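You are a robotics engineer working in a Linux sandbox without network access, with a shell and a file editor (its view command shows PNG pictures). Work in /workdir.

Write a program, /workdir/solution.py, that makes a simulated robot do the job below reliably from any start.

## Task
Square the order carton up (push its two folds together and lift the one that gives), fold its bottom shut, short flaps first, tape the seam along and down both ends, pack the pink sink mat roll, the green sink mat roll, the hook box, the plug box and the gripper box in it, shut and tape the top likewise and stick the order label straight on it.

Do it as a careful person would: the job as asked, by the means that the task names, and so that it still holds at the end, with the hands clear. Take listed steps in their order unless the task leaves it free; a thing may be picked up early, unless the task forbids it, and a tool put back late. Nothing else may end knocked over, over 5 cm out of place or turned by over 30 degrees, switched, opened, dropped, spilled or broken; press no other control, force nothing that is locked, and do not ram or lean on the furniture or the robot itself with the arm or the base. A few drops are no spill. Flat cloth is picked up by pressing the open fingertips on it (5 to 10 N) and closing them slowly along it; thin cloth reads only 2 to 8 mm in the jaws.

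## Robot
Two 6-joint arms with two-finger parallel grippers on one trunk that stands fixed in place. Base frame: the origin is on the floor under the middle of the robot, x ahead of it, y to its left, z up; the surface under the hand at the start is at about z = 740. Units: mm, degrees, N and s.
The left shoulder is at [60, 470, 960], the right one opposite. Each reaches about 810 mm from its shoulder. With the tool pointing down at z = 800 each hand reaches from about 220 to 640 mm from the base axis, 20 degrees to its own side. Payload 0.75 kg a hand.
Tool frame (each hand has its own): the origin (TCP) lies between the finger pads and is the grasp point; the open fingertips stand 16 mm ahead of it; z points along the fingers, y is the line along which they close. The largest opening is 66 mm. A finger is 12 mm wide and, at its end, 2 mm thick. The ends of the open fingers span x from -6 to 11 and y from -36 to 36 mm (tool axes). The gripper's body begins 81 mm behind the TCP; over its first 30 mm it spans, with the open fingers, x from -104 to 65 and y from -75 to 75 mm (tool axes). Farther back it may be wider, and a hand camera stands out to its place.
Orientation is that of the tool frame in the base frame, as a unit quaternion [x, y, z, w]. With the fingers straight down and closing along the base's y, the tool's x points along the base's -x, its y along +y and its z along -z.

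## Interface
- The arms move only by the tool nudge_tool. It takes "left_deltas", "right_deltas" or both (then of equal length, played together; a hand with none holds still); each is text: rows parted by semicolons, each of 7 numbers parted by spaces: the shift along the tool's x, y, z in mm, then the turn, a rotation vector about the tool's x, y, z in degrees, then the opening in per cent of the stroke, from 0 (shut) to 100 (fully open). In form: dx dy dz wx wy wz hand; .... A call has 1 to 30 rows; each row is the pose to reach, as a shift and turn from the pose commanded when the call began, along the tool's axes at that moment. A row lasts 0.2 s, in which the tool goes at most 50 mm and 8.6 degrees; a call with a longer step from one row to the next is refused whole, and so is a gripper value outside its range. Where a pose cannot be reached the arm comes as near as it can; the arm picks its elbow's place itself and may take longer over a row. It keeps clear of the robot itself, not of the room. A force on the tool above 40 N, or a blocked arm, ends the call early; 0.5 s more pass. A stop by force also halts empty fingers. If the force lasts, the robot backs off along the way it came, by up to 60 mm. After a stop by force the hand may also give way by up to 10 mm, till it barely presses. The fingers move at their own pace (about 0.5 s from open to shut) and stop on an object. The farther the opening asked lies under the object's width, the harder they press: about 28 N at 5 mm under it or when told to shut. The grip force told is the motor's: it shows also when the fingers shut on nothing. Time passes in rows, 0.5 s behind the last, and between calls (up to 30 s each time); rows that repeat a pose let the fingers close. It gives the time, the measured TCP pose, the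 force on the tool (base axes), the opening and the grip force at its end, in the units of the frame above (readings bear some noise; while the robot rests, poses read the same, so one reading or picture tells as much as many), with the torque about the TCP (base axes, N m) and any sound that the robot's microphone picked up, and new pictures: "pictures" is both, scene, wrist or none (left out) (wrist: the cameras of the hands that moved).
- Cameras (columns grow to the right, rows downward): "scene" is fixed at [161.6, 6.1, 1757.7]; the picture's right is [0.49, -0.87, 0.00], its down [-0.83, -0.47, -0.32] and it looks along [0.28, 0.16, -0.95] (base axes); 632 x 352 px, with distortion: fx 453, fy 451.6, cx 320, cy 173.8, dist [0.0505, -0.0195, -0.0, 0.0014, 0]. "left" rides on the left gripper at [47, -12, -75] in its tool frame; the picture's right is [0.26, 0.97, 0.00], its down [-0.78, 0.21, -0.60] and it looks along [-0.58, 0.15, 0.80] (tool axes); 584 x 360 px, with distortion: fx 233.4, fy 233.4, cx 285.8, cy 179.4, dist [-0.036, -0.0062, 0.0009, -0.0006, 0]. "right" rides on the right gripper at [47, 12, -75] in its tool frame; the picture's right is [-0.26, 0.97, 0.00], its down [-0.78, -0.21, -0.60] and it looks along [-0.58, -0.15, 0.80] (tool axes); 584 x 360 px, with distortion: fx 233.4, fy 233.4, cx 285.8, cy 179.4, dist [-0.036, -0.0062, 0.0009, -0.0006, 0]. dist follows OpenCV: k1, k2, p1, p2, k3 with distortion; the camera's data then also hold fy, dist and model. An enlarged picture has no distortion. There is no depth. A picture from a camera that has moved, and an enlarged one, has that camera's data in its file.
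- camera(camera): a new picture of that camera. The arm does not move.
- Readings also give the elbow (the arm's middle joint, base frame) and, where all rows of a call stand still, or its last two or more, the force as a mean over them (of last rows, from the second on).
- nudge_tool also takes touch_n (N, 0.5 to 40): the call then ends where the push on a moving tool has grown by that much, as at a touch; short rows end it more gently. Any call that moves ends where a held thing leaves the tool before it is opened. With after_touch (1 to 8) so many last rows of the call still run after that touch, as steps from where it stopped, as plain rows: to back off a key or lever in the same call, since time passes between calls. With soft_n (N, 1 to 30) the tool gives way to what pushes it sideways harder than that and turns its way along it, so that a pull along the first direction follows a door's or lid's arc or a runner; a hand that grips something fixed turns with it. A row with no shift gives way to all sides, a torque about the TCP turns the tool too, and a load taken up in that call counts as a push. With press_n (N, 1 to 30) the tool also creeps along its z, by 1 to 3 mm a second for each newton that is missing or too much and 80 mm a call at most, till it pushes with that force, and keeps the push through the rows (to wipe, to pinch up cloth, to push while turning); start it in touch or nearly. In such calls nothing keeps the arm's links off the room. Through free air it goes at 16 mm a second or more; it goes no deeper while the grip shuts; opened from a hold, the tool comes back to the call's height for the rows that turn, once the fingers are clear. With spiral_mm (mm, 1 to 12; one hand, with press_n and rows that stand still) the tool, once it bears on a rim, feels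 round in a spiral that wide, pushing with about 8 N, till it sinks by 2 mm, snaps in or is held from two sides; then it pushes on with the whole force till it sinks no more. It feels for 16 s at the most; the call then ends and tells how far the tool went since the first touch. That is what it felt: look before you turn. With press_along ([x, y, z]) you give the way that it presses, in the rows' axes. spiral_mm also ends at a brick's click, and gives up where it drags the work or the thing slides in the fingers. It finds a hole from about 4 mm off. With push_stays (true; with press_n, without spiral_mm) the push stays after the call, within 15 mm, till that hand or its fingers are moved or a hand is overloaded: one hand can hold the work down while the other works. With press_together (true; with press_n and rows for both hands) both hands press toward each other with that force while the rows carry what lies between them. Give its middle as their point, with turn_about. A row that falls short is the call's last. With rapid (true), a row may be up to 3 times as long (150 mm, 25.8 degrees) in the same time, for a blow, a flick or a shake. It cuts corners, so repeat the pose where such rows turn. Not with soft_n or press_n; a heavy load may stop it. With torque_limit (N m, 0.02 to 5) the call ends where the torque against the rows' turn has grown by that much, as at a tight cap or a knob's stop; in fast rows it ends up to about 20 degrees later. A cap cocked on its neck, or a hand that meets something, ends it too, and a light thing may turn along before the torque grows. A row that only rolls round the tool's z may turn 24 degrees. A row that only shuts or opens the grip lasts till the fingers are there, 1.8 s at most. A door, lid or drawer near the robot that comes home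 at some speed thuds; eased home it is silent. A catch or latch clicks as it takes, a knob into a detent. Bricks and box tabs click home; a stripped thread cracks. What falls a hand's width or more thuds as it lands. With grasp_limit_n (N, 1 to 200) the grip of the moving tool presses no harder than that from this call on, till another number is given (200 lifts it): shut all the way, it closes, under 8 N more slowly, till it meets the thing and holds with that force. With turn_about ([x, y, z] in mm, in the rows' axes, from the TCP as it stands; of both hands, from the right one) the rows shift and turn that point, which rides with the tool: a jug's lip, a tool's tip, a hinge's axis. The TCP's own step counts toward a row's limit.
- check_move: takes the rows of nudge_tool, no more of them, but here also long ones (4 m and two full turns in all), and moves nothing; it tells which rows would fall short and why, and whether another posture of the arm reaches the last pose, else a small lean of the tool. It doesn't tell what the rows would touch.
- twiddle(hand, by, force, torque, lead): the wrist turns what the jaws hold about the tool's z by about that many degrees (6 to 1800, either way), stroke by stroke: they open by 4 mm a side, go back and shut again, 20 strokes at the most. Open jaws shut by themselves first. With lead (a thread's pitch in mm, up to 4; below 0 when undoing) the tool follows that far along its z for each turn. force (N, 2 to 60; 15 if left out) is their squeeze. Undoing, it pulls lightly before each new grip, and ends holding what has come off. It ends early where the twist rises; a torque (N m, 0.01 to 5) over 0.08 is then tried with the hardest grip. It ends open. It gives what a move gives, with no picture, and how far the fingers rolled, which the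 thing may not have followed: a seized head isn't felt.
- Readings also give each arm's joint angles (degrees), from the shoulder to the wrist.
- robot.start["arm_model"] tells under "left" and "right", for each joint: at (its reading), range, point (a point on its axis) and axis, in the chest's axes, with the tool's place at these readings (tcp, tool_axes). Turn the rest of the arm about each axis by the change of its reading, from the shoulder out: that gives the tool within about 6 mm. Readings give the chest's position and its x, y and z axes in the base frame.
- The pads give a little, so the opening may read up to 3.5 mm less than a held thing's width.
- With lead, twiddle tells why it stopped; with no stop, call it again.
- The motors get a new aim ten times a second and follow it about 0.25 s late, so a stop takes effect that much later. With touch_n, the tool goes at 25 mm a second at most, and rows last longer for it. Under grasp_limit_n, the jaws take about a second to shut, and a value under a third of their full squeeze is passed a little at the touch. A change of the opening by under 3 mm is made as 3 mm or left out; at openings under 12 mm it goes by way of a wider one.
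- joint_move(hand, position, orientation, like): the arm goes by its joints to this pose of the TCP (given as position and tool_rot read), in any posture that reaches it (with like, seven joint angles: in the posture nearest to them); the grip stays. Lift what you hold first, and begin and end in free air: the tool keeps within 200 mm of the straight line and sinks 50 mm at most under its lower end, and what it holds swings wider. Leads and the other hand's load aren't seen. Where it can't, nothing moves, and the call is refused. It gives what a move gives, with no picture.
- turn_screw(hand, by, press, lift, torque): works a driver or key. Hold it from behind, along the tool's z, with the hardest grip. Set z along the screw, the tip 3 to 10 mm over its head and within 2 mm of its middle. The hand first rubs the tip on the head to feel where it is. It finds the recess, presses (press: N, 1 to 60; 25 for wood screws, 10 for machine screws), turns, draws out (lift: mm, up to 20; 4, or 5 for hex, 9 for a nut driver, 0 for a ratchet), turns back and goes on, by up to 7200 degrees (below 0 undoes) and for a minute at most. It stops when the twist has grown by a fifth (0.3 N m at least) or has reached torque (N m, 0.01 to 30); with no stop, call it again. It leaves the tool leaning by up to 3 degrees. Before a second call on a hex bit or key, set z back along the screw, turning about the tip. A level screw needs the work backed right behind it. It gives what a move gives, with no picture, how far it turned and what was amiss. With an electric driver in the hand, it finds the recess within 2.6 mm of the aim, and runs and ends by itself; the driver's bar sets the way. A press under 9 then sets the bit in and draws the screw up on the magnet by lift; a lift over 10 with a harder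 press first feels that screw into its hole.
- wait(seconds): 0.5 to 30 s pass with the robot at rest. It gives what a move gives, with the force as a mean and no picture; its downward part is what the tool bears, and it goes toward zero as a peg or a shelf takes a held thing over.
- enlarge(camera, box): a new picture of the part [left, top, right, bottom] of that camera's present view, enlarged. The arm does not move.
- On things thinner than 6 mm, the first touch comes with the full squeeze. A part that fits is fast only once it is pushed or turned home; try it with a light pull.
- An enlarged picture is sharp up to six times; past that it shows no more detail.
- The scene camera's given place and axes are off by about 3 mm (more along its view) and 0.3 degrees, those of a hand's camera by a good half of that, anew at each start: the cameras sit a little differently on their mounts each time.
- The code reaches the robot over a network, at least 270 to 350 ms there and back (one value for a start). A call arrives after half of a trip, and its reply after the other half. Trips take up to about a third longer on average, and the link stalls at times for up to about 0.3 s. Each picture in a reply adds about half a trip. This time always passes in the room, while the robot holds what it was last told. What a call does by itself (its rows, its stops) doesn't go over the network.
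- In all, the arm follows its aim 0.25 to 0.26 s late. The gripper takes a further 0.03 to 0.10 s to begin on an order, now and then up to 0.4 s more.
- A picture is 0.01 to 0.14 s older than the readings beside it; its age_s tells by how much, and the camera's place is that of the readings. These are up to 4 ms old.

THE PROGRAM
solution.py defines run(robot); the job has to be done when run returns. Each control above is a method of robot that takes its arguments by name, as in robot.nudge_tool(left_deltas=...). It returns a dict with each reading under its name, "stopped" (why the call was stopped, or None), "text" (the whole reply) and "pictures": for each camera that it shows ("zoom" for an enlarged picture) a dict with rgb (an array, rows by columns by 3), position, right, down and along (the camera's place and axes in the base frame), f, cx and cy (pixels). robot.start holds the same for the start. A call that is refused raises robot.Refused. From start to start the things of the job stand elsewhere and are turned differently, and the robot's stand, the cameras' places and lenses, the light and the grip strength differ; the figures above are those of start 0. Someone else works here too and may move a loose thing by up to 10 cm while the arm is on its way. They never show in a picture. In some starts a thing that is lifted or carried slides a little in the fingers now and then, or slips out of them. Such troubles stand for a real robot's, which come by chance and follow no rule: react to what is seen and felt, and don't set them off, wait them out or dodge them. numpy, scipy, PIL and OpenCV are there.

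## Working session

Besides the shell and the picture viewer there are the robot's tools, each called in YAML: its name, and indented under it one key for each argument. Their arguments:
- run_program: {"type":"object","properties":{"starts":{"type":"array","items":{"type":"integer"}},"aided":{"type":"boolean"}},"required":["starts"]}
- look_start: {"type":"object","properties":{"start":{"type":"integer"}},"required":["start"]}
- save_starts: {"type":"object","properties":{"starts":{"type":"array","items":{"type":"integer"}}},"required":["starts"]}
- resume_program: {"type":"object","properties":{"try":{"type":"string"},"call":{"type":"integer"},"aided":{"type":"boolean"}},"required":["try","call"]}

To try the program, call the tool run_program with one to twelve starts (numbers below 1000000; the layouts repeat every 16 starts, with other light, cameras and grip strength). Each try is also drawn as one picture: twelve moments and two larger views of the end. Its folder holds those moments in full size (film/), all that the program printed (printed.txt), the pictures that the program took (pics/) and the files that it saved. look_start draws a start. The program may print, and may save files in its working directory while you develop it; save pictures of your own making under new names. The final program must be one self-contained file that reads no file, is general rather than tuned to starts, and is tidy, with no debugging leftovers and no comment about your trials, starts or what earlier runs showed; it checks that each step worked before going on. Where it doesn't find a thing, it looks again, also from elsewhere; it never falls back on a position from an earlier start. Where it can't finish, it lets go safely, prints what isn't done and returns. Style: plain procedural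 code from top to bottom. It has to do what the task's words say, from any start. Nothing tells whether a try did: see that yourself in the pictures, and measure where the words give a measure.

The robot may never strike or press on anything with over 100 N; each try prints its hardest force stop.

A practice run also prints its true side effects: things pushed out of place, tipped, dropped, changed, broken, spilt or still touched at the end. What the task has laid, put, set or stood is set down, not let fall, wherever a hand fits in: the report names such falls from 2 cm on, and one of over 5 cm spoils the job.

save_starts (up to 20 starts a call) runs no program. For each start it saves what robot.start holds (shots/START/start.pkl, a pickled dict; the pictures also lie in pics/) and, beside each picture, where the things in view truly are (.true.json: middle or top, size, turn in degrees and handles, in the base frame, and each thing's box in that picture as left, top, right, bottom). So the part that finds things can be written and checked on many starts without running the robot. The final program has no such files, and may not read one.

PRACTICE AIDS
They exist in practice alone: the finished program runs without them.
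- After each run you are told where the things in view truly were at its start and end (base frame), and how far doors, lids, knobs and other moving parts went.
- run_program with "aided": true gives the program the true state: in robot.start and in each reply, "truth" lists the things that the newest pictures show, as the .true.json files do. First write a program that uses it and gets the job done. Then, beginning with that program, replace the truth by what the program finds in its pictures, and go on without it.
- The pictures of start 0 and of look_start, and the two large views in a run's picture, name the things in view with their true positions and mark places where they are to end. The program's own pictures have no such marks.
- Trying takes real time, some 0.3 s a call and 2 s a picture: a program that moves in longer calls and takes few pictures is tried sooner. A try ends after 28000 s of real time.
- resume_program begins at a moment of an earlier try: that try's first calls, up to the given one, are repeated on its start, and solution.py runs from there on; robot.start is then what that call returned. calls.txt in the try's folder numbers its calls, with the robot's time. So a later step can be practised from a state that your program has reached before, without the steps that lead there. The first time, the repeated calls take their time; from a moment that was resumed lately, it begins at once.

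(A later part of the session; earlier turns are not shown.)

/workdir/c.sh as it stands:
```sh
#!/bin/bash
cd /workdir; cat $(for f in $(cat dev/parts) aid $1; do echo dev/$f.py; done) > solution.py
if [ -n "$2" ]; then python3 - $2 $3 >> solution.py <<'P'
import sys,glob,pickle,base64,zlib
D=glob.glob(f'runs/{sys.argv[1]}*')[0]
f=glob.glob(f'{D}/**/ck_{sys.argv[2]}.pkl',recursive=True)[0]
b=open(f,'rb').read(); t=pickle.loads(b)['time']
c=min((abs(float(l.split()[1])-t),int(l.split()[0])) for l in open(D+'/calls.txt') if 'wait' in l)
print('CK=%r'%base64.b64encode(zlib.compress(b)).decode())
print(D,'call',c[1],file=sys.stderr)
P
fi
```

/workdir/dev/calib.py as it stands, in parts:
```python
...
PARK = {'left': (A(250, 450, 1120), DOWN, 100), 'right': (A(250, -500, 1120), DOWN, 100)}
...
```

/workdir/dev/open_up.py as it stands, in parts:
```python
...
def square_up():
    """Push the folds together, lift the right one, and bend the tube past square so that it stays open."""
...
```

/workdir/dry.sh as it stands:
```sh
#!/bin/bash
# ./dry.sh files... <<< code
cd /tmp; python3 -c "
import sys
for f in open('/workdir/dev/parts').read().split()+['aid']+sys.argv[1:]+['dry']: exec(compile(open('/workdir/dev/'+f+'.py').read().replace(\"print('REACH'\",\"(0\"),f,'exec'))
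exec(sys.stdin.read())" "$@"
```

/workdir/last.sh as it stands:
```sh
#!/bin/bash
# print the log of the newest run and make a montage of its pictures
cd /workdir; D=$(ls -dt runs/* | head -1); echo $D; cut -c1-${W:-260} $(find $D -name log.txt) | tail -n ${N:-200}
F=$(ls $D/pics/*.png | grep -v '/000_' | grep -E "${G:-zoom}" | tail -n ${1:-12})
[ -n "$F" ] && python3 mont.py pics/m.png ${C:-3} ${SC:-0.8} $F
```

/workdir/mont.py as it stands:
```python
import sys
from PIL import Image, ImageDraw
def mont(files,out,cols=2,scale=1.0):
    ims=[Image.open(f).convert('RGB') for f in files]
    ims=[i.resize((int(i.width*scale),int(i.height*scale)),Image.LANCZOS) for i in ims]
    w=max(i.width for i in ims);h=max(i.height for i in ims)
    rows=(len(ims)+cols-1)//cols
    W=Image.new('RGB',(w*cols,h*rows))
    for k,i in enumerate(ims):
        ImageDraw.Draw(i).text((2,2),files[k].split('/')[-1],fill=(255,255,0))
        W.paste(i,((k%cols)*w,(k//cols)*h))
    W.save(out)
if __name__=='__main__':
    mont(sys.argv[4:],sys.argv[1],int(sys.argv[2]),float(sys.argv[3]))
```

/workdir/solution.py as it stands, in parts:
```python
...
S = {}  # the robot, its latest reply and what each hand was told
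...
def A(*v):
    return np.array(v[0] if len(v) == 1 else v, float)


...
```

```bash
cd /workdir; cat dev/things.py dev/open_up.py dev/e32.py dev/aid.py
```

```text
# ---------------------------------------------------------------- the goods, the tape gun and the label

WHITE = tinted(0, 180, 0, 0.3, bright=0.7)
GUN_HUB, GUN_HANDLE = A(-105.5, 60, 27), A(-233, 33, 0)  # from the roller, as the gun lies

# For each thing: a colour, and the size and middle height of what shows in it (of the gun, its hub).
THINGS = {
    'pink sink mat roll': (tinted(-11, 12, 0.2, 0.6), A(200, 37.5, 37.5), 20),
    'green sink mat roll': (tinted(122, 25, 0.18), A(200, 37.5, 37.5), 20),
    'hook box': (tinted(172, 20, 0.1), A(80, 45, 35), 17.5),
    'plug box': (tinted(45, 8, 0.4), A(50, 50, 35), 17.5),
    'gripper box': (WHITE, A(70, 40, 1), 29.5),
    'tape gun': (tinted(3, 11, 0.4), A(71, 71, 1), 56),
    'label': (WHITE, A(114, 76, 1), 74.5),
}


def drum(centre, axes, diameter, length):
    """A cylinder along the third axis, as a prism of six blocks."""
    return [solid(centre, axes @ turn(Z, a), diameter * 0.99, diameter * 0.265, length) for a in range(0, 180, 30)]


def shape(name, x, y, yaw):
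    _, size, height = THINGS[name]
    centre, axes = A(x, y, TABLE + height), turn(Z, yaw)
    if name == 'tape gun':
        return drum(centre, axes, *size[1:]) + [solid(centre + axes @ (GUN_HANDLE - GUN_HUB), axes, 128, 22, 28)]
    if 'roll' in name:
        return drum(centre, axes @ frame(X, Z), size[1], size[0])
    return [solid(centre, axes, *size)]


def candidates(name, cam):
    """Where this picture has patches of the thing's colour and about its size, the likeliest first."""
    tint, size, height = THINGS[name]
    out = []
    for centre, long, short, yaw in blobs(cam, tint, TABLE + height):
        extra = A(long, short) - size[:2]
        if (extra > -0.3 * size[:2]).all() and (extra < 12 + 1.2 * size[2]).all() and centre[0] > 200:
            out.append((norm(extra - 0.25 * size[2]), A(*centre[:2], yaw)))
    return [place for _, place in sorted(out, key=lambda c: c[0])[:3]]


def recognise(name, cam, guess, turns=(0,)):
    """The thing's place (x, y, yaw), if its outline fits the picture near the guess."""
    fits = [fit(lambda x: (shape(name, *x), [cam]), guess + A(0, 0, more), (15, 15, 15), THINGS[name][0],
                spans=(25, 15, 8, 4, 3), spacing=6) for more in turns]
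    place, ((found, shown),) = max(fits, key=lambda f: f[1][0, 0])
    T('recognise', name, cam['name'], f1(place), found, shown)
    return place if found > max(20, 0.6 * shown) else None


def search(name, cam):
    turns = {'tape gun': range(0, 360, 20), 'plug box': (0, 45)}.get(name, (0,))
    for guess in candidates(name, cam):
        close = view('scene', A(*guess[:2], TABLE + 30), 200 if name == 'tape gun' else 120) if cam['name'] == 'scene' else cam
        place = recognise(name, close, guess, turns)
        if place is not None:
            return place
    return None


def find(name, hand):
    """Look for a thing with the scene camera and, failing that, with a hand's camera from several places."""
    place = search(name, view('scene'))
    for x, y in ((400, 250), (520, 330), (340, 400), (440, 100)):
        if place is None:
            go(hand, up(at(hand), max(0, 1040 - at(hand)[0][2])))
            go(hand, *swing(hand, (A(x, SIDE[hand] * y, 1020), DOWN)), hold=2)
            place = search(name, view(hand))
    require(place is not None, f'the {name} was not found')
    return place


# ---------------------------------------------------------------- opening the carton

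SPOT = A(398, -10, 0)  # where the carton stands while its bottom is shut


class Flap:
    """Tool poses at a flap. n points from its hinge into the carton; the wrist tilts along the hinge towards t."""

    def __init__(self, hinge, n, t, along, tilt, camera=1):
        self.hinge, self.n, self.t, self.tilt, self.camera = hinge + along * t, n, t, tilt, camera

    def way(self, angle):
        return sin(angle) * self.n + cos(angle) * Z

    def axes(self, angle, tilt=None):
        tilt, d = self.tilt if tilt is None else tilt, self.way(angle)
        return frame(-cos(tilt) * d - sin(tilt) * self.t, self.camera * (cos(tilt) * self.t - sin(tilt) * d))

    def pinch(self, angle, opening=0, r=62, lean=None):
        return self.hinge + r * self.way(angle), self.axes(angle if lean is None else lean), opening

    def push(self, angle, lean, opening, r, tilt=None, off=2):
        """The outer fingertip on the flap's outside."""
        point = self.hinge + r * self.way(angle) + off * self.way(angle - 90)
        return tip(point + 0.33 * opening * self.way(lean + 90), self.axes(lean, tilt), opening)


def lay_out():
    """Slide the flat carton to where both folds are free for the fingers."""
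    cam, sides = view('scene'), {1: [300], -1: [-240]}
    for name in list(THINGS)[:5]:
        for place in candidates(name, cam)[:1]:
            solids = shape(name, *place)
            for x, y, _ in placed(solids, *edge_points(solids, 10)[:2]):
                if abs(x - 435) < 140:
                    sides[np.sign(place[1])].append(y)
    goal = A(435, (min(sides[1]) + max(sides[-1])) / 2, 0)
    T('lay out', f1(goal), i0([min(sides[1]), max(sides[-1])]))

    def fingers(place, z):
        return {h: [tip(A(*place[:2], z) + turn(Z, place[2]) @ (SIDE[h] * 125 * Y), turn(X, -10 * SIDE[h]) @ DOWN, 0)] for h in HANDS}

    for _ in range(3):
        place = measure(lying, S['carton'], (30, 30, 8, 0.1))[:3]
        if (abs(place - goal) < (15, 8, 3)).all():
            return
        move(step=45, **{h: swing(h, w[0]) for h, w in fingers(place, TABLE + 120).items()})
        move(**fingers(place, TABLE + 30))
        for h in HANDS:
            bear(h, 5 * Z)
        move(step=8, give=0, **fingers(place, TABLE + 10))
        for way in (goal, goal):
            move(step=8, give=12, free=Z, **fingers(way, TABLE + 10))
            T('slide')
        for h in HANDS:
            bear(h)
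        move(**{h: [(pose(h)[0] + 40 * Z, at(h)[1])] for h in HANDS}, give=0)
        S['carton'][:3] = goal
        park(*HANDS)


def square_up():
    """Push the folds together, lift the right one, and bend the tube past square so that it stays open."""
    x, y, yaw, shear = S['carton']
    M = turn(Z, yaw)
    first = (LENGTH + WIDTH * cos(shear)) / 2

    def left(fold, angle, inward=0):
        lean, rise = np.interp(angle, (45, 95), (10, 40)), np.interp(angle, (50, 95), (3, 26))
        point = A(0, fold + 14 - inward + rise * max(0, -cos(angle)), TABLE + rise)
        return tip(A(x, y, 0) + M @ point, M @ turn(X, -lean) @ frame(-Z, -Y), 100)

    def right(fold, angle, inward=0):
        lean = np.interp(angle, (50, 100), (20, -5))
        point = A(0, fold - LENGTH - WIDTH * cos(angle) - 14 + inward, TABLE + BOARD + WIDTH * sin(angle) - 8)
        point[2] = max(point[2], TABLE + 3)
        return tip(A(x, y, 0) + M @ point, M @ turn(X, lean) @ frame(-Z, Y), 100)

    def fold_at(angle):
        return max(112 - y, first - WIDTH * (cos(shear) - cos(angle)))

    start = {'left': left(first, shear, -7), 'right': right(first, shear, -7)}
    move(step=45, **{h: swing(h, up(start[h], 130)) for h in HANDS})
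    move(**{h: [up(start[h], 40)] for h in HANDS}, fix=1)
    move(step=10, **{h: [start[h]] for h in HANDS})
    T('at folds', pic=True)
    for angle in (shear, 8, 14, 20, 28, 36, 45, 55, 65, 75, 85, 93, 100):
        angle = max(angle, shear)
        way = unit(left(fold_at(angle), angle)[0] - right(fold_at(angle), angle)[0])
        squeeze = np.interp(angle, (2, 14, 30, 60), (8, 18, 14, 8))
        bear('left', squeeze * way)
        bear('right', -squeeze * way)
        move(step=8, hold=1, give=12, left=[left(fold_at(angle), angle)], right=[right(fold_at(angle), angle)])
        T('open', angle, pic=angle in (20, 45, 75, 100))
    bear('left')
    bear('right', A(0, -3, 9))
    move(step=8, give=0, left=[left(fold_at(100), 100, -15), up(left(fold_at(100), 100, -70), 45)],
         right=[right(fold_at(100), 106), right(fold_at(100), 112)])
    T('alone', pic=True)
    go('left', up(left(fold_at(100), 100, -160), 120))
    for angle in (120, 128, 135):
        go('right', right(fold_at(100), angle), step=8, give=8)
        T('bend', angle, pic=angle == 135)
    bear('right')
    go('right', *[right(fold_at(100), angle, -3) for angle in range(128, 70, -8)], step=6, give=0)
    T('eased', pic=True)
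    go('right', up(right(fold_at(100), 80, -30), 70))
    park(*HANDS)
    S['carton'] = A(*(A(x, y, 0) + M @ Y * (fold_at(100) - LENGTH / 2))[:2], yaw, 90)
    measure(lying, S['carton'], (15, 30, 5, 20))
def run(robot):
    begin(robot); S['robot']=Proxy(robot); S['upright']=False
    calibrate(); ck('a'); lay_out(); ck('b'); square_up(); ck('c')

import pickle,base64,zlib
_log=open('log.txt','w')
def print(*a): _log.write(' '.join(map(str,a)).replace(', ',',')+'\n'); _log.flush()
def f1(v): return np.round(A(v),1).tolist()
def i0(v): return np.round(v).astype(int).tolist()
class Proxy:
    def __init__(s,r): s.r=r; s.truth=r.start.get('truth',[]); s.fresh=False
    def __getattr__(s,k):
        f=getattr(s.r,k)
        if k in('start','Refused'): return f
        def call(**a):
            o=f(**a); s.fresh=bool(o.get('truth'))
            if s.fresh: s.truth=o['truth']
            if k=='nudge_tool':
                x=[l for l in o['text'].split('\n') if l.strip() and not l.startswith(('left_','right_','time_s','chest','truth','done','ran all','right joints','left joints','stops so'))]
                if x: print('   >>',' | '.join(x)[:200])
            return o
        return call
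def ck(name):
    wait(0.5)
    d={k:v for k,v in S.items() if k not in('robot','reply')}; d['time']=S['reply']['time_s']
    d['lens']={**d['lens'],'rgb':np.zeros(d['lens']['rgb'].shape,np.uint8)}
    pickle.dump(d,open(f'ck_{name}.pkl','wb'))
def resume(robot):
    S.update(pickle.loads(zlib.decompress(base64.b64decode(CK)))); S['robot']=Proxy(robot); S['reply']=robot.start
def snap(P=(420,0,830),w=230): return picture('scene',A(P),w)
def hcam(h): return picture(h)
def hzoom(h,P,w):
    p0,R=pose(h); s=SIDE[h]
    c=project(dict(position=p0+R@A(47,-12*s,-75),right=R@unit([0.26*s,0.97,0]),down=R@unit([-.78,.21*s,-.6]),along=R@unit([-.58,.15*s,.8]),f=233.4,cx=285.8,cy=179.4),P)
    try: return S['robot'].enlarge(camera=h,box=[int(max(0,c[0]-w)),int(max(0,c[1]-w*.6)),int(min(584,c[0]+w)),int(min(360,c[1]+w*.6))])['pictures']['zoom']
    except S['robot'].Refused as e: print(e)
def truth(): return {t['name'].replace('order carton ',''):t for t in S['robot'].truth}
def short(k): return {'left bottom flap':'LB','right bottom flap':'RB','front bottom flap':'FB','back bottom flap':'BB','left top flap':'LT','right top flap':'RT','front top flap':'FT','back top flap':'BT','left wall':'sh','right wall':'sh'}.get(k)
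def told():
    Tt=truth()
    s=' '.join(f"{k}={v:.0f}" for k,v in sorted({short(k):t['now'] for k,t in Tt.items() if short(k) and 'now' in t}.items()) if abs(v)>2.5)
    if 'back wall' in Tt and 'sh=' not in s: s+=f" sh={180-Tt['back wall']['now']:.0f}"
    if 'inside' in Tt: s+=f" in{i0(Tt['inside']['top'])},{Tt['inside']['yaw']:.0f}"
    return s
def T(tag,*more,pic=False,hands=HANDS):
    if tag in('calib','recognise','lay out','note'): return print(tag,*more)
    if pic: snap()
    s=' '.join(map(str,(tag,*more)))+f" t={S['reply'].get('time_s'):.0f}"
    for h in ([hands] if isinstance(hands,str) else hands):
        s+=f" |{h[0]} p{i0(pose(h)[0])} m{i0(miss(h))} u{i0(S['push'][h][:3])} F{i0(force(h))} w{width(h):.0f}"
    print(s,'|| '+told() if S['robot'].fresh else '')
_looks=[]
def LOOK(model,guess,spread,cams,x,found):
    print('  look',model.__name__,i0(guess),'->',f1(x[:4]),i0(x[4:]),i0(found),'||',told())
    _looks.append(dict(model=model.__name__,upright=S.get('upright'),guess=A(guess),spread=spread,x=x,truth=S['robot'].truth,cams=[{**c,'rgb':np.clip(c['rgb'],0,255).astype(np.uint8)} for c in cams]))
    pickle.dump(_looks,open('looks.pkl','wb'))
```

```bash
cd /workdir; cat dev/dry.py dev/model.py; echo ------; cat dev/shut.py; echo ------; cat dev/gun.py
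```

```text
"""dry run: exec this after core+aid+steps; fake robot that follows exactly and reports clearances"""
import itertools,sys,builtins
from scipy.spatial import cKDTree
print=builtins.print
def boxpts(lo,hi,step=10):
    g=[np.linspace(l,h,max(2,int(np.ceil((h-l)/step))+1)) for l,h in zip(lo,hi)]
    P=np.array(list(itertools.product(*g))); on=((P==lo)|(P==hi)).any(1); return P[on]
_pc={}
def parts(h,g):
    if (h,g) in _pc: return _pc[h,g]
    s=SIDE[h]; w=33*g/100; out={}; F=[]
    for z in np.arange(16,-74,-6.):
        t=min(1,(16-z)/66); x0,x1=-6-24*t,11+19*t; th=2+30*t
        for x in np.linspace(x0,x1,5):
            for y in (0,th/2,th): F.append((x,w+y,z))
    F=np.array(F); out['f']=np.vstack([F,F*[1,-1,1]])
    out['rail']=boxpts((-25,-76,-105),(25,76,-73))
    out['d405']=np.vstack([boxpts((-104,-22,-140),(-60,22,-90)),boxpts((-60,-15,-135),(-25,15,-105))])
    out['cam']=boxpts((25,-12*s-12,-100),(68,-12*s+12,-72))
    out['body']=boxpts((-35,-35,-235),(35,35,-105),14)
    _pc[h,g]=out; return out
_fa=boxpts((-22,-25,-300),(22,25,0),16)
HELD={}
def cloud(h,p,R,g=0):
    out={k:v@R.T+p for k,v in {**parts(h,g),**HELD.get(h,{})}.items()}
    q,ax,pt=arm(h,p,R); out['arm']=_fa@frame(ax[3],Z+.01*X).T+pt[3]
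    return out
def boxdist(P,c,M,half):
    d=np.abs((P-c)@M)-half; return (np.linalg.norm(np.maximum(d,0),axis=1)+np.minimum(d.max(1),0)).min()
def panels(C,ang,M=np.eye(3)):
    out={}
    for k,n,dist,half,dz,a in (('near',X,122,81,0,ang[0]),('far',-X,122,81,0,ang[1]),('left',-Y,86.5,121,4,ang[2]),('right',Y,86.5,121,4,ang[3])):
        n=M@n; H=C-n*dist+dz*Z; t=np.cross(Z,n)
        if a is not None:
            d=sin(a)*n+cos(a)*Z
            out[k+'F']=(H+43*d,np.column_stack([d,t,np.cross(d,t)]),A(43,half,2))
        out[k+'W']=(H-50*Z,np.column_stack([Z,t,n]),A(50,half+4,2))
    return out
ROOM={'table':(A(600,0,690),np.eye(3),A(335,600,50)),'plat':(A(0,0,700),np.eye(3),A(185,600,133)),'leaf':(A(734,-20,872),turn(Y,36),A(3,210,165))}
DRY={'C':A(400,0,923),'ang':[0,0,-50,-50],'lim':12}
def gaps(poses,moved=HANDS,fingers=False):
    cl={h:cloud(h,*v) for h,v in poses.items()}; res={}
    B={**ROOM,**(panels(DRY['C'],DRY['ang']) if DRY['ang'] else {}),**DRY.get('more',{})}
    for h in moved:
        if h not in cl: continue
        for k,P in cl[h].items():
            for b,bx in B.items():
                if k=='f' and not fingers and b not in ROOM: continue
                res[f'{h[0]}.{k}-{b}']=boxdist(P,*bx)
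    if len(cl)==2:
        for k,P in cl['left'].items():
            Tr=cKDTree(P)
            for j,Q in cl['right'].items(): res[f'l.{k}-r.{j}']=Tr.query(Q,distance_upper_bound=60)[0].min()-8
    return res
def limits(h,p,R):
    q=arm(h,p,R)[0]; return f"{h[0]}:{reach(h,p,R):.0f}{np.round(q[3:]).astype(int).tolist()}".replace(' ','')
def check(tag,fingers=False,**poses):
    r=gaps(poses,fingers=fingers)
    print(tag,*[limits(h,*v[:2]) for h,v in poses.items()],*[f'{n}={d:.0f}' for n,d in sorted(r.items(),key=lambda x:x[1])[:5] if d<DRY['lim']+10])
def _reply():
    r={'stopped':None,'time_s':0,'text':''}
    for h in HANDS:
        p,R=S['told'][h]; r.update({h+'_position':p,h+'_tool_rot':Rotation.from_matrix(R).as_quat(),h+'_force':np.zeros(3),h+'_gripper_width':.66*S['opening'][h]})
    S['reply']=r
def lead(*a): return np.zeros(6)
def send(rows,options):
    worst={}; top={h:0 for h in rows}; qs={h:[] for h in rows}
    for k in range(len(next(iter(rows.values())))):
        for h in rows:
            S['told'][h],S['opening'][h]=rows[h][k][:2],rows[h][k][2]; top[h]=max(top[h],reach(h,*S['told'][h])); qs[h].append(arm(h,*S['told'][h])[0][3:])
        for n,d in gaps({h:(*S['told'][h],S['opening'][h]) for h in HANDS},rows).items(): worst[n]=min(worst.get(n,99),d)
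    f=sys._getframe(1)
    while f.f_code.co_name in('move','go','grip'): f=f.f_back
    print(f'{f.f_code.co_name}:{f.f_lineno}',*[f"{h[0]}:{top[h]:.0f}{np.round(np.abs(qs[h]).max(0)).astype(int).tolist()}".replace(' ','')+('!!' if top[h]>592 or np.abs(qs[h]).max()>170 else '') for h in rows],*[f'{n}={d:.0f}' for n,d in sorted(worst.items(),key=lambda x:x[1])[:4] if d<DRY['lim']])
    _reply()
def dry(left,right,**k):
    DRY.update(k); S['shoulder']={h:A(60,470*SIDE[h],960) for h in HANDS}
    S['aim']={'left':left[:2],'right':right[:2]}; S['told']=dict(S['aim']); S['opening']={'left':left[2],'right':right[2]}
    for key in ('heading','trim','push'): S[key]={h:np.zeros(6) for h in HANDS}
    S['loads']={h:{} for h in HANDS}; _reply()
def T(*a,**k): pass
def ck(*a): pass
def snap(*a,**k): pass
def wait(*a): pass
def hcam(*a): pass
def hzoom(*a): pass
def box(zh=None): return DRY['C'].copy(),X,Y
def flaps(*a): DRY['ang']=list(a)
S['shoulder']={h:A(60,470*SIDE[h],960) for h in HANDS}; S['errors']={'scene':np.zeros(6),'left':np.zeros(12),'right':np.zeros(12)}

def GL(*a,**k): pass
def gunparts():
    th=np.radians(np.arange(0,360,15)); P=[]
    for w in (-25,0,25):
        P+=[(-105+54*np.cos(a),60+54*np.sin(a),w) for a in th]
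    roll=A(P); handle=boxpts((-290,22,-20),(-170,44,20)); plate=A([(u,v,-29) for u in range(-180,0,10) for v in (np.interp(u,[-180,-60,0],[15,-3,-6]),np.interp(u,[-180,-105,-12,0],[45,70,24,5]))])
    f=lambda P:(P-A(-188,33,-4))*[-1,1,-1]
    return dict(roll=f(roll),handle=f(handle),plate=f(plate))
def measure(model,guess,*a,**k): S['carton']=A(guess); return A(guess)
def LOOK(*a): pass
GOODS={'rolls':(A(440,350,760),np.eye(3),A(120,65,20)),'boxes':(A(440,-235,757),np.eye(3),A(150,40,18)),'gun':(A(460,-380,770),np.eye(3),A(160,70,30)),'feeder':(A(640,330,777),np.eye(3),A(75,60,38))}
"""offline clearance model: gripper point clouds against boxes"""
import numpy as np, itertools, os
os.chdir('/tmp')
exec(open('/workdir/dev/lib.py').read().split('import pickle,base64')[0])
src=open('/workdir/dev/lib.py').read(); exec(src[src.index('tip=lambda'):src.index('def gunlog')])
def boxpts(lo,hi,step=9):
    g=[np.linspace(l,h,max(2,int(np.ceil((h-l)/step))+1)) for l,h in zip(lo,hi)]
    P=np.array(list(itertools.product(*g))); on=((P==lo)|(P==hi)).any(1); return P[on]
def parts(h,g):
    s=1 if h=='left' else -1; w=33*g/100; out={}
    F=[]
    for z in np.arange(16,-74,-6.):
        t=min(1,(16-z)/66); x0,x1=-6-24*t,11+19*t; th=2+30*t
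        for x in np.linspace(x0,x1,5):
            for y in (0,th/2,th): F.append((x,w+y,z))
    F=np.array(F); out['f+']=F; out['f-']=F*[1,-1,1]
    out['rail']=boxpts((-25,-76,-105),(25,76,-73))
    out['d405']=np.vstack([boxpts((-104,-22,-140),(-60,22,-90)),boxpts((-60,-15,-135),(-25,15,-105))])
    out['cam']=boxpts((25,-12*s-12,-100),(68,-12*s+12,-72))
    out['body']=boxpts((-35,-35,-235),(35,35,-105),14)
    return out
def cloud(h,p,R,g=0):
    out={k:v@R.T+p for k,v in parts(h,g).items()}
    q=ik(h,p,R)
    if q is not None:
        s=1 if h=='left' else -1; w=p-199.7*R[:,2]; az=rad(-s*q[0]); fo=rad(q[1]+q[2])
        d=A(np.cos(az)*np.sin(fo),np.sin(az)*np.sin(fo),np.cos(fo)); F=frame(d,Z+.01*X)
        out['arm']=boxpts((-22,-25,-300),(22,25,0),16)@F.T+w
    return out
def boxdist(P,c,M,half):
    d=np.abs((P-c)@M)-half; return (np.linalg.norm(np.maximum(d,0),axis=1)+np.minimum(d.max(1),0)).min()
def panels(C,ang,M=np.eye(3)):
    """C: centre of the short hinge plane; ang: near, far, left, right flap angles"""
    out={}
    for k,n,dist,half,dz,a in (('near',X,122,81,0,ang[0]),('far',-X,122,81,0,ang[1]),('left',-Y,86.5,121,4,ang[2]),('right',Y,86.5,121,4,ang[3])):
        n=M@n; H=C-n*dist+dz*Z; d=np.sin(rad(a))*n+np.cos(rad(a))*Z; t=np.cross(Z,n)
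        out[k+'F']=(H+43*d,np.column_stack([d,t,np.cross(d,t)]),A(43,half,2))
        out[k+'W']=(H-50*Z,np.column_stack([Z,t,n]),A(50,half+4,2))
    out['table']=(A(600,0,690),np.eye(3),A(335,600,50)); out['plat']=(A(0,0,700),np.eye(3),A(185,600,133))
    return out
def check(tag,poses,boxes,skip=(),lim=20):
    from scipy.spatial import cKDTree
    cl={h:cloud(h,*v) for h,v in poses.items()}; res=[]
    for h,c in cl.items():
        for k,P in c.items():
            for b,B in boxes.items():
                if (h[0]+k[0],b) in skip: continue
                d=boxdist(P,*B)
                if d<lim: res.append((round(d),f'{h[0]}.{k}-{b}'))
    if len(cl)==2:
        for k,P in cl['left'].items():
            T=cKDTree(P)
            for j,Q in cl['right'].items():
                d=T.query(Q)[0].min()
                if d<lim+10: res.append((round(d),f'l.{k}-r.{j}'))
    rs=' '.join(f"{h[0]}:{np.linalg.norm(v[0]-199.7*v[1][:,2]-A(60,470 if h=='left' else -470,960)):.0f}{'' if ik(h,*v[:2]) is None else np.round(ik(h,*v[:2])[3:]).astype(int).tolist()}" for h,v in poses.items())
    print(tag,rs,' '.join(f'{n}={d}' for d,n in sorted(res)[:5]))
------
def shut_short():
    C,e,t=box(); n=np.cross(t,Z)
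    near=Flap(C-122*e,n,t,0,20,1); far=Flap(C+122*e,-n,-t,15,38,1)
    start={'left':(near.pinch(0)[0],near.R(0),80),'right':(far.pinch(0)[0],far.R(12),80)}
    move(**{h:[up(at(h),50),back(start[h],60)] for h in HANDS})
    move(**{h:[start[h]] for h in HANDS},step=15)
    move(left=[at('left',0)],right=[(*far.pinch(12),)],hold=2,give=0); T('pinch',pic=False)
    for h,f in (('left',near),('right',far)):
        lean=lambda a:np.interp(a,[25,60,90],[25,10,0]); tb=lambda a:np.interp(a,[25,90],[f.tilt,f.tilt*.6])
        go(h,*[f.pinch(a) for a in (15,25,35,45)],step=10,deg=5,give=0); T('p45',pic=False)
        grip(h,100)
        for aa in ((25,35,45),(55,65,75),(85,95,105),(115,122)):
            go(h,*[f.push(a,lean(a),100,r=66,b=tb(a)) for a in aa],step=10,deg=5,give=15); T(f'a{aa[-1]}',pic=aa[-1] in(122,))
        go(h,*[f.push(a,lean(a),100,r=66,b=tb(a),out=10) for a in (100,80,60)],up(f.push(60,lean(60),100,b=tb(60),out=10),30),step=15)
        if h=='left':
            RB=frame(.5*n-.15*t-.87*Z,-n)
            go('left',tip(C-160*e+70*Z,RB,100),tip(C-140*e-15*Z,RB,100),step=20)
            go('left',tip(C-124*e-15*Z,RB,100),step=8,give=0)
def wedge():
    C,e,t=box(); far=Flap(C+122*e,-e,-t,18,27,1); flaps(66,66,-50,-50)
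    RW=turn(e,-5)@frame(-Z,-t); W=lambda x,z: tip(C+x*e+57*t+z*Z,RW,100)
    go('right',far.push(60,0,0,r=45,out=22))
    go('right',*[far.push(a,0,0,r=45) for a in (65,80,95,105)],step=10,give=8); T('hold',pic=False); flaps(66,105,-50,-50)
    go('left',up(back(at('left'),30),70),W(-60,70),W(-24,45))
    go('left',W(-24,10),W(-22,-18),step=10,give=5); T('near',pic=False)
    go('left',W(0,-20),step=6,give=5); T('wedge',pic=False); flaps(105,105,-50,-50)
    R=lambda lean: frame(sin(lean)*t-cos(lean)*Z,-t)
    go('right',tip(C+85*e-55*t+20*Z,R(25),0),tip(C+75*e-110*t+85*Z,R(35),0),tip(C+45*e-185*t+85*Z,R(60),0),step=20); T('free')
def shut_long(tilt=60,s=102,cam=-1):
    C,e,t=box()
    r=Flap(C-86.5*t+4*Z,t,-e,s,tilt,cam)
    first=(r.pinch(-50,r=60)[0],r.R(-32),100)
    above=(first[0]+60*r.d(-45),*first[1:])
    go('right',up(above,20),above)
    go('right',first,step=12); T('at',pic=False)
    go('right',(r.pinch(-42,r=60)[0],r.R(-32),0),r.pinch(-32,r=60),step=7,hold=2,give=0); T('pinch',pic=False); flaps(105,105,-50,None)
    for aa in ((-20,-10,0),(12,24,36),(46,55)):
        go('right',*[r.pinch(a,r=60) for a in aa],step=10,deg=5,give=10); T(f'r{aa[-1]}',pic=aa[-1]==55)
    flaps(90,90,-50,55)
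    C,e,t=box(); l=Flap(C+86.5*t+4*Z,-t,-e,-20,28,1)
    first=(l.pinch(-50)[0],l.R(-40),100)
    go('left',up(at('left'),45),shifted(at('left'),A(0,30,90,0,0,0)),step=15)
    go('left',(first[0]+60*l.d(-45),*first[1:]))
    go('left',first,step=12); T('l-50',pic=False); flaps(90,90,None,55)
    for aa in ((-50,-40,-30,-20),(-10,0,10),(22,34,45)):
        go('left',*[l.push(a,-30,100,r=62) for a in aa],step=10,deg=5,give=15); T(f'l{aa[-1]}',pic=aa[-1]==45)
    flaps(90,90,65,65)
    move(left=[l.push(55,-18,100,r=60),l.push(65,0,100,r=58)],right=[r.pinch(60,r=60),r.pinch(66,r=60)],step=8,deg=5,give=20); T('65')
    grip('right',25); go('right',(at('right')[0]-42*e+8*Z,at('right')[1]),step=12,give=0); T('off',pic=False)
    RH=frame(sin(30)*e-cos(30)*Z,-e); flaps(90,90,90,90)
    go('right',shifted(at('right'),A(0,-150,60,0,0,0)))
    for k in range(3): go('left',tip(C+15*e+6*Z,RH,100),step=6,give=45); T('down',pic=k==2)
------
FLIP=np.diag([-1.,1,-1]); GRIP=A(-188,33,-4); ROLLER=-FLIP@GRIP
def gunpose(P,G): return A(P)+G@GRIP,G@FLIP
def upright(lean,e=X): t=np.cross(Z,e); return turn(t,-lean)@np.column_stack([-Z,e,-t])
def GL(tag,zoom=True,side=True):
    if side:
        p,R=pose('right'); hzoom('right',p+R@ROLLER,90); hcam('right') if side==2 else None
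    p,R=pose('right'); snap(p+R@ROLLER+40*Z,110) if zoom else None
    T(tag,pic=False); g=truth().get('red tape gun'); s='    roller(read) '+str(i0(p+R@ROLLER))+' rot '+str(f1(rotvec(S['aim']['right'][1].T@R)))+' Tq '+str(S['reply']['right_wrist_torque'])
    if g: s+=f" handle {f1(R.T@(A(g['handles'][0])-p))} centre {f1(R.T@(A(g['centre'])-p))}"
    print(s,[ (k,v.get('centre')) for k,v in truth().items() if 'tape' in k and 'gun' not in k])
def take_gun(roller=A(603.5,-396,769),yaw=5):
    G0=turn(Z,yaw); w=gunpose(roller,G0)
    go('right',(A(300,-330,1000),frame(A(.5,.3,-1),-X),80),up(w,120),up(w,45))
    go('right',w,step=10,fix=1); grip('right',0)
    p=pose('right')[0]; roller=p-G0@GRIP
    for a in (8,20,35,50,62):
        G=turn(turn(Z,yaw+25)@X,a)@G0; c=A(roller[0]-a*.5,roller[1],740+12*sin(a)+29*cos(a))
        S['loads']['right']['weight']=(-4.5*Z*min(1,.6+a/150),A(-68,12,-4)*min(1,a/62))
        go('right',gunpose(c,G),step=10,deg=4,give=0)
    G=turn(turn(Z,yaw+25)@X,80)@G0
    go('right',gunpose(c+A(-30,0,80),G),gunpose([520,-330,870],upright(0)),step=20,deg=5)
def roll(C,e,x,z,lean,press=0,n=90,step=6,give=25):
    N=cos(n)*e+sin(n)*Z
    S['loads']['right']['press']=(press*N,ROLLER)
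    go('right',gunpose(C+x*e+z*Z,upright(lean,e)),step=step,deg=4,give=give,free=N if press else None)
def RZ(tag):
    p,R=pose('right'); hzoom('right',p+R@(ROLLER+A(0,25,-25)),55); GL(tag,zoom=False,side=False)
```

```bash
cd /workdir; for f in e1 e5 e13 e14; do echo "--- $f"; cat dev/$f.py; done; echo; echo --- e26; cat dev/e26.py; echo --- e27; cat dev/e27.py; echo --- e28; cat dev/e28.py
```

```text
--- e1
RL=lambda a: turn(X,-a)@frame(-Z,-Y)
RR=lambda a: turn(X,a)@frame(-Z,Y)
def run(robot):
    resume(robot)
    move(step=8,**{h:[(S['cmd'][h][0]-90*Y,S['cmd'][h][1])] for h in HANDS}); log('shift')
    def at(th,r,**k):
        P3=A(435,-150,745)+A(0,-r*np.cos(rad(th)),r*np.sin(rad(th)))
        move(step=8,hold=1,right=[tip(P3,RR(20))],**k); log(f'th{th}')
    at(115,150,left=[tip([440,90,765],RL(50))]); snap()
    at(125,145,left=[tip([440,130,765],RL(50))])
    at(135,145,left=[tip([440,220,800],RL(40))]); snap()
    at(150,145,left=[tip([440,300,860],RL(20))])
    at(170,145); snap()
    at(185,145); wait(2); log('w'); snap()
    for th in (165,150,135,120,105,90,75,60): at(th,150)
    wait(5); log('free'); snap()
    ck('c')
--- e5
def run(robot):
    resume(robot)
    piv=A(405.5,30,915); d=turn(Z,-2)@-X; ax=turn(Z,-2)@Y; n=np.cross(ax,d)
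    M0=np.column_stack([d,ax,n])
    C0=piv-50*d-85*n
    zt=unit(-d*np.cos(rad(35))+ax*np.sin(rad(35)))
    R0=frame(zt,-ax); P0=piv+62*d-30*ax
    jumpq('left',[300,330,1000],frame([0,-.5,-1],-Y))
    move(right=[(S['cmd']['right'][0]+A(0,-60,150),S['cmd']['right'][1])]); jumpq('right',P0-60*zt+A(0,-100,150),R0); move(right=[(P0-60*zt+150*Z,R0),(P0-60*zt+10*Z,R0,100)]); log('pre')
    move(step=12,hold=1,right=[lagged('right',P0,R0,70)]); log('at')
    grip('right',0); log('grip')
    pl=M0.T@(P0-C0); Rl=M0.T@R0
    for k in range(1,7):
        t=k/6
        M=turn(Y,90*t)@turn(Z,2*t)@M0
        h=max(abs(M[2,0])*137+abs(M[2,2])*87+abs(M[2,1])*120,0)
        C=A(C0[0]+(400-C0[0])*min(1,2*t),C0[1]*(1-t),740+h+14)
        print(ik('right',C+M@pl,M@Rl))
        move(step=15,deg=5,right=[(C+M@pl,M@Rl)]); log(f'k{k}',['right'])
        if k%2==0: snap()
    move(step=8,right=[(C+M@pl-10*Z,M@Rl)]); grip('right',60); move(right=[(S['cmd']['right'][0]-60*(M@Rl)[:,2],M@Rl)])
    snap(); log('up'); print({k:[f1(a) for a in v] for k,v in carton().items()})
    ck('d')
--- e13
def run(robot):
    resume(robot)
    p,R=S['cmd']['right']; H=A(485,-5,927); c0=A(400,-5,927)
    print(reach('right',p,R))
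    ws=[]
    for k in range(1,10):
        t=min(1,k/3) if k<9 else 0
        T=turn(Y,8*t); p1=H+T@(p-H)+A(0,0,30*t); R1=T@R
        M=turn(Z,-90*min(k,8)/8); ws.append((c0+M@(p1-c0)+A(0,5,0)*min(k,8)/8,M@R1))
        print(reach('right',*ws[-1]))
    move(left=[([330,300,1080],frame([0,-.3,-1],-X),100)])
    move(step=15,deg=4,right=ws[:4]); L('half')
    move(step=15,deg=4,hold=1,right=ws[4:]); L('yawed')
    grip('right',100); L('free')
    ck('d')
--- e14
def run(robot):
    resume(robot)
    C=A(422,-9,923)
    fl={'left':Flap(A(436,76,927),Y,-X,0,10,1),'right':Flap(A(409,-95,927),-Y,-X,0,10,1)}
    def both(f,**k): move(**{h:[up(w) for w in f(fl[h])] for h in HANDS},**k)
    def lead(f,g): return (f.pinch(0)[0],f.R(15),g)
    go('left',up(lead(fl['left'],100),70),step=30)
    both(lambda f:[lead(f,100)],step=15); L('astride')
    both(lambda f:[f.pinch(15)],hold=3); L('pinch')
    fl={'left':Flap(A(405,86,927),Y,-X,0,10,1),'right':Flap(A(415,-86,927),-Y,-X,0,10,1)}
    both(lambda f:[f.pinch(25)],step=8,hold=1); L('square')
    for top in (60,100):
        both(lambda f:[f.pinch(a) for a in range(top-30,top+1,10)],step=10,deg=5,hold=1); L(f'spread{top}')
    both(lambda f:[f.pinch(a) for a in range(90,49,-10)],step=10,deg=5,hold=1); L('back')
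    both(lambda f:[f.pinch(50,70)],hold=2)
    both(lambda f:[back(f.pinch(50,70),70)]); L('rel')
    ck('e')

--- e26
def run(robot):
    resume(robot)
    C,e,t=box(); C=C+6*Z-3*t
    roll(C,e,137,-45,5); roll(C,e,136,-45,5,3,0); RZ('press')
    for z in (-25,-5): roll(C,e,136,z,5,3,0); RZ(f'z{z}')
    ck('j')
    for x,z,p in ((136,14,0),(128,20,0),(116,18,0),(110,12,4),(100,12,8),(88,12,8),(76,12,8)):
        roll(C,e,x,z,5 if x>100 else 0,p); RZ(f'{x},{z}')
    ck('k')
--- e27
def run(robot):
    resume(robot); print([k for k in robot.start])
    C,e,t=box(); C=C+6*Z-6*t
    go('left',up(at('left'),5),step=5,give=0)
    go('left',shifted(at('left'),A(-10,10,30,0,0,0)),step=10); T('lift')
    RL=turn(e,-45)@frame(-Z,-e)
    go('left',tip(C+10*e+72*t+40*Z,RL,0),fix=1)
    go('left',tip(C+10*e+68*t+3*Z,RL,0),step=10,give=0)
    S['loads']['left']['press']=(10*Z,A(0,0,16))
    go('left',tip(C+10*e+68*t,RL,0),step=10,give=0); T('hold',pic=False)
    for x,l in ((40,0),(0,5),(-40,15),(-80,30),(-105,42),(-120,50)):
        roll(C,e,x,12,l,5,step=10); RZ(f'x{x}')
    ck('l')
    for x,z,p,n in ((-134,12,0,0),(-140,0,0,0),(-137,-10,2,180),(-136,-25,3,180),(-136,-40,3,180),(-136,-55,3,180)):
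        roll(C,e,x,z,55,p,n); RZ(f'{x},{z}')
    ck('m')
    snap(C-120*e,70)
--- e28
def roll2(C,e,x,z,lean,press,n,tw=0,yaw=0):
    N=cos(n)*e+sin(n)*Z
    S['loads']['right']['press']=(press*N,ROLLER)
    go('right',gunpose(C+x*e+z*Z,turn(Z,yaw)@turn(e,-tw)@upright(lean,e)),step=6,deg=4,give=25,free=N if press else None)
def run(robot):
    resume(robot)
    C,e,t=box(); C=C+6*Z-4*t
    for a in ((-135,-32,68,5,180),(-135,-46,68,5,180),(-135,-46,50,3,180),(-135,-46,40,3,180),(-137,-46,32,3,180),(-140,-46,24,3,180),(-142,-46,16,3,180),(-160,-46,40,0,180),(-160,-46,40,0,180,30),(-160,-46,40,0,180,0,-30),(-160,-46,40,0,180,0,25),(-190,-90,10,0,180)):
        roll2(C,e,*a); RZ(f'{a}')
```

```bash
cd /workdir; python3 - <<'E'
s=open('dev/open_up.py').read()
s=s.replace("lean = np.interp(angle, (50, 100), (20, -5))","lean = np.interp(angle, (50, 100, 125), (12, 3, 15))")
s=s.replace("lean, rise = np.interp(angle, (45, 95), (10, 40)), np.interp(angle, (50, 95), (3, 26))","lean, rise = np.interp(angle, (45, 95), (10, 36)), np.interp(angle, (50, 95), (3, 34))")
open('dev/open_up.py','w').write(s)
E
./dry.sh <<'E'
dry(PARK['left'],PARK['right'],ang=None,more=GOODS)
S['carton']=A(435,30,0,2)
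square_up()
E
./c.sh e32
```

```text
square_up:85 l:433[11,101,110] r:457[12,102,116]
square_up:86 l:425[13,53,109] r:449[14,54,114]
square_up:87 l:415[15,43,106] r:440[16,44,111] r.f-table=2 l.f-table=2
square_up:95 l:418[14,39,105] r:443[16,40,111] r.f-table=2 l.f-table=2
square_up:95 l:418[14,39,105] r:443[16,42,111] l.f-table=2 r.f-table=7
square_up:95 l:420[14,39,106] r:444[15,45,112] l.f-table=2
square_up:95 l:422[14,39,107] r:445[14,47,113] l.f-table=2
square_up:95 l:427[14,40,108] r:448[14,50,114] l.f-table=2
square_up:95 l:433[14,40,110] r:452[13,53,115] l.f-table=2
square_up:95 l:442[13,41,112] r:456[13,56,116] l.f-table=2
square_up:95 l:444[20,41,111] r:463[12,60,118] l.f-table=3
square_up:95 l:447[28,39,106] r:471[10,63,120] l.f-table=6
square_up:95 l:451[36,38,101] r:479[8,66,122]
square_up:95 l:449[46,37,94] r:501[6,71,126]
square_up:95 l:440[54,38,84] r:519[4,74,130]
square_up:95 l:433[56,38,77] r:534[3,77,132]
square_up:99 l:428[57,45,74] r:539[7,76,132]
square_up:102 l:397[49,59,74]
square_up:104 r:541[10,71,132]
square_up:104 r:545[12,68,131]
square_up:104 r:553[11,66,133]
square_up:107 r:550[12,75,132]
square_up:109 r:502[7,79,122]
park:15 l:429[41,71,86] r:507[6,81,122]
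park:16 l:427[35,104,80] r:503[5,104,116]
```

run_program:
  starts: [1]
  aided: true

```text
start 1: the program crashed; ended at 198 s after 91 calls; force stops 0; side effects: none; picture: runs/055_start1/film.png
truly, at the start (base frame, mm): sink mat roll middle [464.0, 300.0, 760.0], turned -169.0 degrees; order carton inside top [351.0, 92.0, 828.0], turned -93.0 degrees; sink mat roll middle [426.0, 419.0, 760.0], turned 2.0 degrees; hook box middle [350.0, -241.0, 757.0], turned -23.0 degrees; plug box middle [447.0, -239.0, 757.0], turned -1.0 degrees; gripper box middle [533.0, -231.0, 755.0], turned 5.0 degrees; order label middle [645.0, 316.0, 815.0], turned -77.0 degrees; order carton back bottom flap middle [294.0, -75.0, 752.0], turned to 0.0 degrees (shut 90.0, open 0.0); order carton back wall middle [388.0, -80.0, 752.0], turned to 178.0 degrees (shut 90.0, open 0.0); order carton back top flap middle [482.0, -84.0, 752.0], turned to 0.0 degrees (shut 90.0, open 0.0); order carton left bottom flap middle [308.0, 129.0, 749.0], turned to 0.0 degrees (shut 90.0, open 0.0); order carton front bottom flap middle [302.0, 94.0, 742.0], turned to 0.0 degrees (shut 90.0, open 0.0); order carton left wall middle [397.0, 125.0, 749.0], turned to 2.0 degrees (shut 90.0, open 0.0); order carton front top flap middle [490.0, 86.0, 742.0], turned to 0.0 degrees (shut 90.0, open 0.0); order carton left top flap middle [487.0, 121.0, 749.0], turned to 0.0 degrees (shut 90.0, open 0.0); red tape gun middle [454.0, -369.0, 769.0], turned -5.0 degrees
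truly, at the end (base frame, mm): sink mat roll middle [464.0, 300.0, 760.0], turned -169.0 degrees; order carton inside top [422.0, 58.0, 837.0], turned -91.0 degrees; sink mat roll middle [426.0, 419.0, 760.0], turned 2.0 degrees; hook box middle [350.0, -241.0, 757.0], turned -23.0 degrees; plug box middle [446.0, -269.0, 757.0], turned -1.0 degrees; gripper box middle [533.0, -231.0, 755.0], turned 4.0 degrees; order label middle [645.0, 316.0, 815.0], turned -77.0 degrees; door lever middle [139.0, 672.0, 1021.0], turned to -0.0 degrees (shut 0.0, open 40.0); stock tape roll middle [430.0, 530.0, 764.0], turned -90.0 degrees; red tape gun middle [454.0, -369.0, 769.0], turned -5.0 degrees
truly, parts that move: order carton back bottom flap turns from 90 (shut) to 0 (open) degrees: 0 at the start, -1.5 to 0 on the way, -1.5 at the end; order carton back wall turns from 90 (shut) to 0 (open) degrees: 178 at the start, 177.8 to 178 on the way, 178 at the end; order carton back top flap turns from 90 (shut) to 0 (open) degrees: 0 at the start, 0 to 0.1 on the way, 0.1 at the end; order carton left bottom flap turns from 90 (shut) to 0 (open) degrees: 0 at the start, 0 to 0.3 on the way, 0.3 at the end; order carton front bottom flap turns from 90 (shut) to 0 (open) degrees: 0 at the start, -0.3 to 0 on the way, -0.3 at the end; order carton left wall turns from 90 (shut) to 0 (open) degrees: 2 at the start, 2 to 2.2 on the way, 2 at the end; order carton front top flap turns from 90 (shut) to 0 (open) degrees: 0 at the start, 0 to 1 on the way, 1 at the end; order carton left top flap turns from 90 (shut) to 0 (open) degrees: 0 at the start, -0.7 to 0 on the way, -0.7 at the end
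Traceback (most recent call last):
  File "solution.py", line 853, in run
    calibrate(); ck('a'); lay_out(); ck('b'); square_up(); ck('c')
                                              ~~~~~~~~~^^
  File "solution.py", line 797, in square_up
    measure(lying, S['carton'], (15, 30, 5, 20))
    ~~~~~~~^^^^^^^^^^^^^^^^^^^^^^^^^^^^^^^^^^^^^
  File "solution.py", line 553, in measure
    raise Trouble('the carton is not as expected')
<run_path>.Trouble: the carton is not as expected
```

```bash
cd /workdir; ./last.sh 9
```

```text
runs/055_start1
calib [393.4,5.1,-2.5,1.7,-1.8,-0.4,-0.1,-0.1,0.0,1.0,-0.3,0.2,-2.7,-0.5,0.4,-0.4,-0.1,-2.4,-0.1,-0.1,0.0,-0.7,-0.5,0.8,1.8,-1.3,1.6,1.8,0.6,-0.8,-0.1,-0.0,0.0] [69,99,82,100,98,91,69,98,85,98,96,93,77,73]
lay out [435.0,27.8,0.0] [261,-205]
  look lying [393,5,-2,2] -> [393.4,5.1,-2.5,2.0] [] [[87,142]] ||  in[351,92,828],-93
MISS right [ -0.  -8. -15.  -1.   1.  -0.] [-4. -4. -0.] time_s: 113.0
left_position: [396.4,127.8,884.4]
left_tool_rot: [0.018,0.997,-0.079,0.016]
left_force: [-3.7,4.4,0.2]
left_wrist_torque: [0.04,-0.09,-0.07]
left_gripper_width: 0.0
left_finger
slide t=118 |l p[435,152,767] m[0,-3,1] u[0,3,0] F[-8,4,11] w0 |r p[437,-102,769] m[2,-2,4] u[-2,2,0] F[-10,-10,17] w0 ||  sh=2 in[391,109,828],-91
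slide t=119 |l p[436,154,768] m[1,-2,3] u[-1,5,0] F[2,-6,6] w0 |r p[438,-100,768] m[3,0,3] u[-5,2,0] F[-1,-4,16] w0 ||  sh=2 in[392,109,830],-91
  look lying [435,28,0,2] -> [437.3,24.7,-0.9,2.0] [] [[142,142]] ||  in[393,111,828],-91
at folds t=138 |l p[440,252,763] m[-1,-1,4] u[0,0,0] F[0,0,4] w66 |r p[433,-204,759] m[-1,0,0] u[0,0,0] F[0,0,2] w66 ||  sh=2 in[393,111,828],-91
open 2.0002621235640454 t=140 |l p[439,243,759] m[-2,-3,0] u[2,3,0] F[-4,13,4] w66 |r p[433,-189,758] m[-1,8,-1] u[1,-8,1] F[-4,-13,1] w66 ||  sh=2 in[394,113,829],-91
open 8 t=142 |l p[443,241,758] m[2,-4,0] u[0,7,0] F[-5,17,1] w66 |r p[433,-192,775] m[-1,6,0] u[2,-12,1] F[6,-9,-3] w66 ||  sh=2 in[397,114,834],-91
open 14 t=144 |l p[443,235,761] m[2,-6,2] u[-2,12,-1] F[-6,23,0] w66 |r p[433,-196,789] m[-1,1,-3] u[2,-11,4] F[0,-19,-3] w66 ||  sh=2 in[397,112,839],-91
open 20 t=145 |l p[442,235,760] m[1,-1,1] u[-3,12,-2] F[-2,20,-1] w66 |r p[435,-194,813] m[1,4,4] u[1,-12,0] F[-2,-18,-2] w66 ||  sh=2 in[397,117,845],-91
open 28 t=147 |l p[441,231,759] m[1,4,0] u[-3,8,-2] F[-5,20,2] w66 |r p[432,-195,831] m[-2,3,0] u[2,-12,0] F[-1,-15,-2] w66 ||  sh=2 in[396,118,849],-91
open 36 t=149 |l p[443,221,759] m[3,7,0] u[-6,1,-2] F[-5,23,4] w66 |r p[434,-201,850] m[0,-3,-1] u[2,-8,1] F[-2,-14,0] w66 ||  sh=2 in[398,113,854],-91
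open 45 t=151 |l p[445,211,759] m[5,14,0] u[-8,-9,-1] F[-8,26,6] w66 |r p[436,-204,873] m[3,-7,1] u[-1,-2,0] F[-2,-16,2] w66 ||  sh=2 in[400,109,859],-91
open 55 t=153 |l p[449,195,758] m[9,20,-4] u[-6,-10,1] F[-8,32,5] w66 |r p[439,-215,891] m[6,-17,0] u[-5,11,0] F[-2,-24,5] w66 ||  sh=2 in[404,98,863],-91
   >> stopped in row 5 (left hand): the arm was blocked (hand on something outside); the commanded pose is now the measured one
STOP stopped in row 5 (left hand): the arm was blocked (hand on something outside); the commanded pose is now the measured one
STOP stopped in row 5 (left hand): the arm was blocked (hand on something outside); the commanded pose is now the measured one
open 65 t=155 |l p[452,184,757] m[0,0,0] u[0,0,0] F[-2,0,1] w66 |r p[447,-220,909] m[0,0,0] u[0,0,0] F[1,0,2] w66 ||  sh=2 in[409,91,867],-91
   >> stopped in row 10 (left hand): the arm was blocked (hand on something outside); the commanded pose is now the measured one
STOP stopped in row 10 (left hand): the arm was blocked (hand on something outside); the commanded pose is now the measured one
STOP stopped in row 10 (left hand): the arm was blocked (hand on something outside); the commanded pose is now the measured one
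open 75 t=158 |l p[467,178,767] m[0,0,0] u[0,0,0] F[0,1,0] w66 |r p[457,-227,921] m[0,0,0] u[0,0,0] F[2,0,0] w66 ||  sh=2 in[422,58,837],-91
open 85 t=162 |l p[431,106,799] m[-8,-28,18] u[3,10,-6] F[5,-3,-4] w66 |r p[422,-132,930] m[-12,27,9] u[5,-10,-3] F[-5,-4,-2] w66 ||  sh=2 in[422,58,837],-91
open 93 t=164 |l p[431,118,798] m[-8,-19,12] u[4,10,-6] F[4,-2,-2] w66 |r p[428,-120,928] m[-7,14,6] u[5,-10,-4] F[-5,-5,-1] w66 ||  sh=2 in[422,58,837],-91
open 100 t=165 |l p[431,123,796] m[-8,-19,9] u[4,10,-5] F[4,-2,-3] w66 |r p[427,-98,927] m[-8,15,8] u[5,-10,-5] F[-6,-5,-1] w66 ||  sh=2 in[422,58,837],-91
alone t=169 |l p[445,219,836] m[4,8,4] u[0,0,0] F[4,-2,-3] w66 |r p[432,-81,904] m[-4,0,-5] u[0,0,0] F[-6,-6,0] w66 ||  sh=2 in[422,58,837],-91
bend 120 t=173 |l p[442,302,918] m[0,0,11] u[0,0,0] F[-1,0,-3] w66 |r p[427,-52,898] m[-9,8,-1] u[6,-6,0] F[-6,-6,0] w66 ||  sh=2 in[422,58,837],-91
bend 128 t=174 |l p[442,302,918] m[1,1,11] u[0,0,0] F[0,0,-3] w66 |r p[432,-39,884] m[-4,3,-1] u[6,-5,1] F[-6,-6,0] w66 ||  sh=2 in[422,58,837],-91
bend 135 t=176 |l p[443,302,919] m[1,1,12] u[0,0,0] F[1,-1,-3] w66 |r p[431,-23,870] m[-5,3,-2] u[6,-5,1] F[-7,-6,0] w66 ||  sh=2 in[422,58,837],-91
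eased t=185 |l p[444,302,920] m[2,1,13] u[0,0,0] F[0,0,-3] w66 |r p[443,-202,924] m[9,-2,11] u[0,0,0] F[7,3,-1] w66 ||  sh=2 in[422,58,837],-91
  look lying [437,-8,-1,90] -> [468.5,32.8,0.9,91.9] [] [[55,142]] ||  in[422,58,837],-91
  look lying [437,-8,-1,90] -> [472.3,11.4,-1.1,104.5] [] [[51,155],[0,0],[8,12]] ||  in[422,58,837],-91
```

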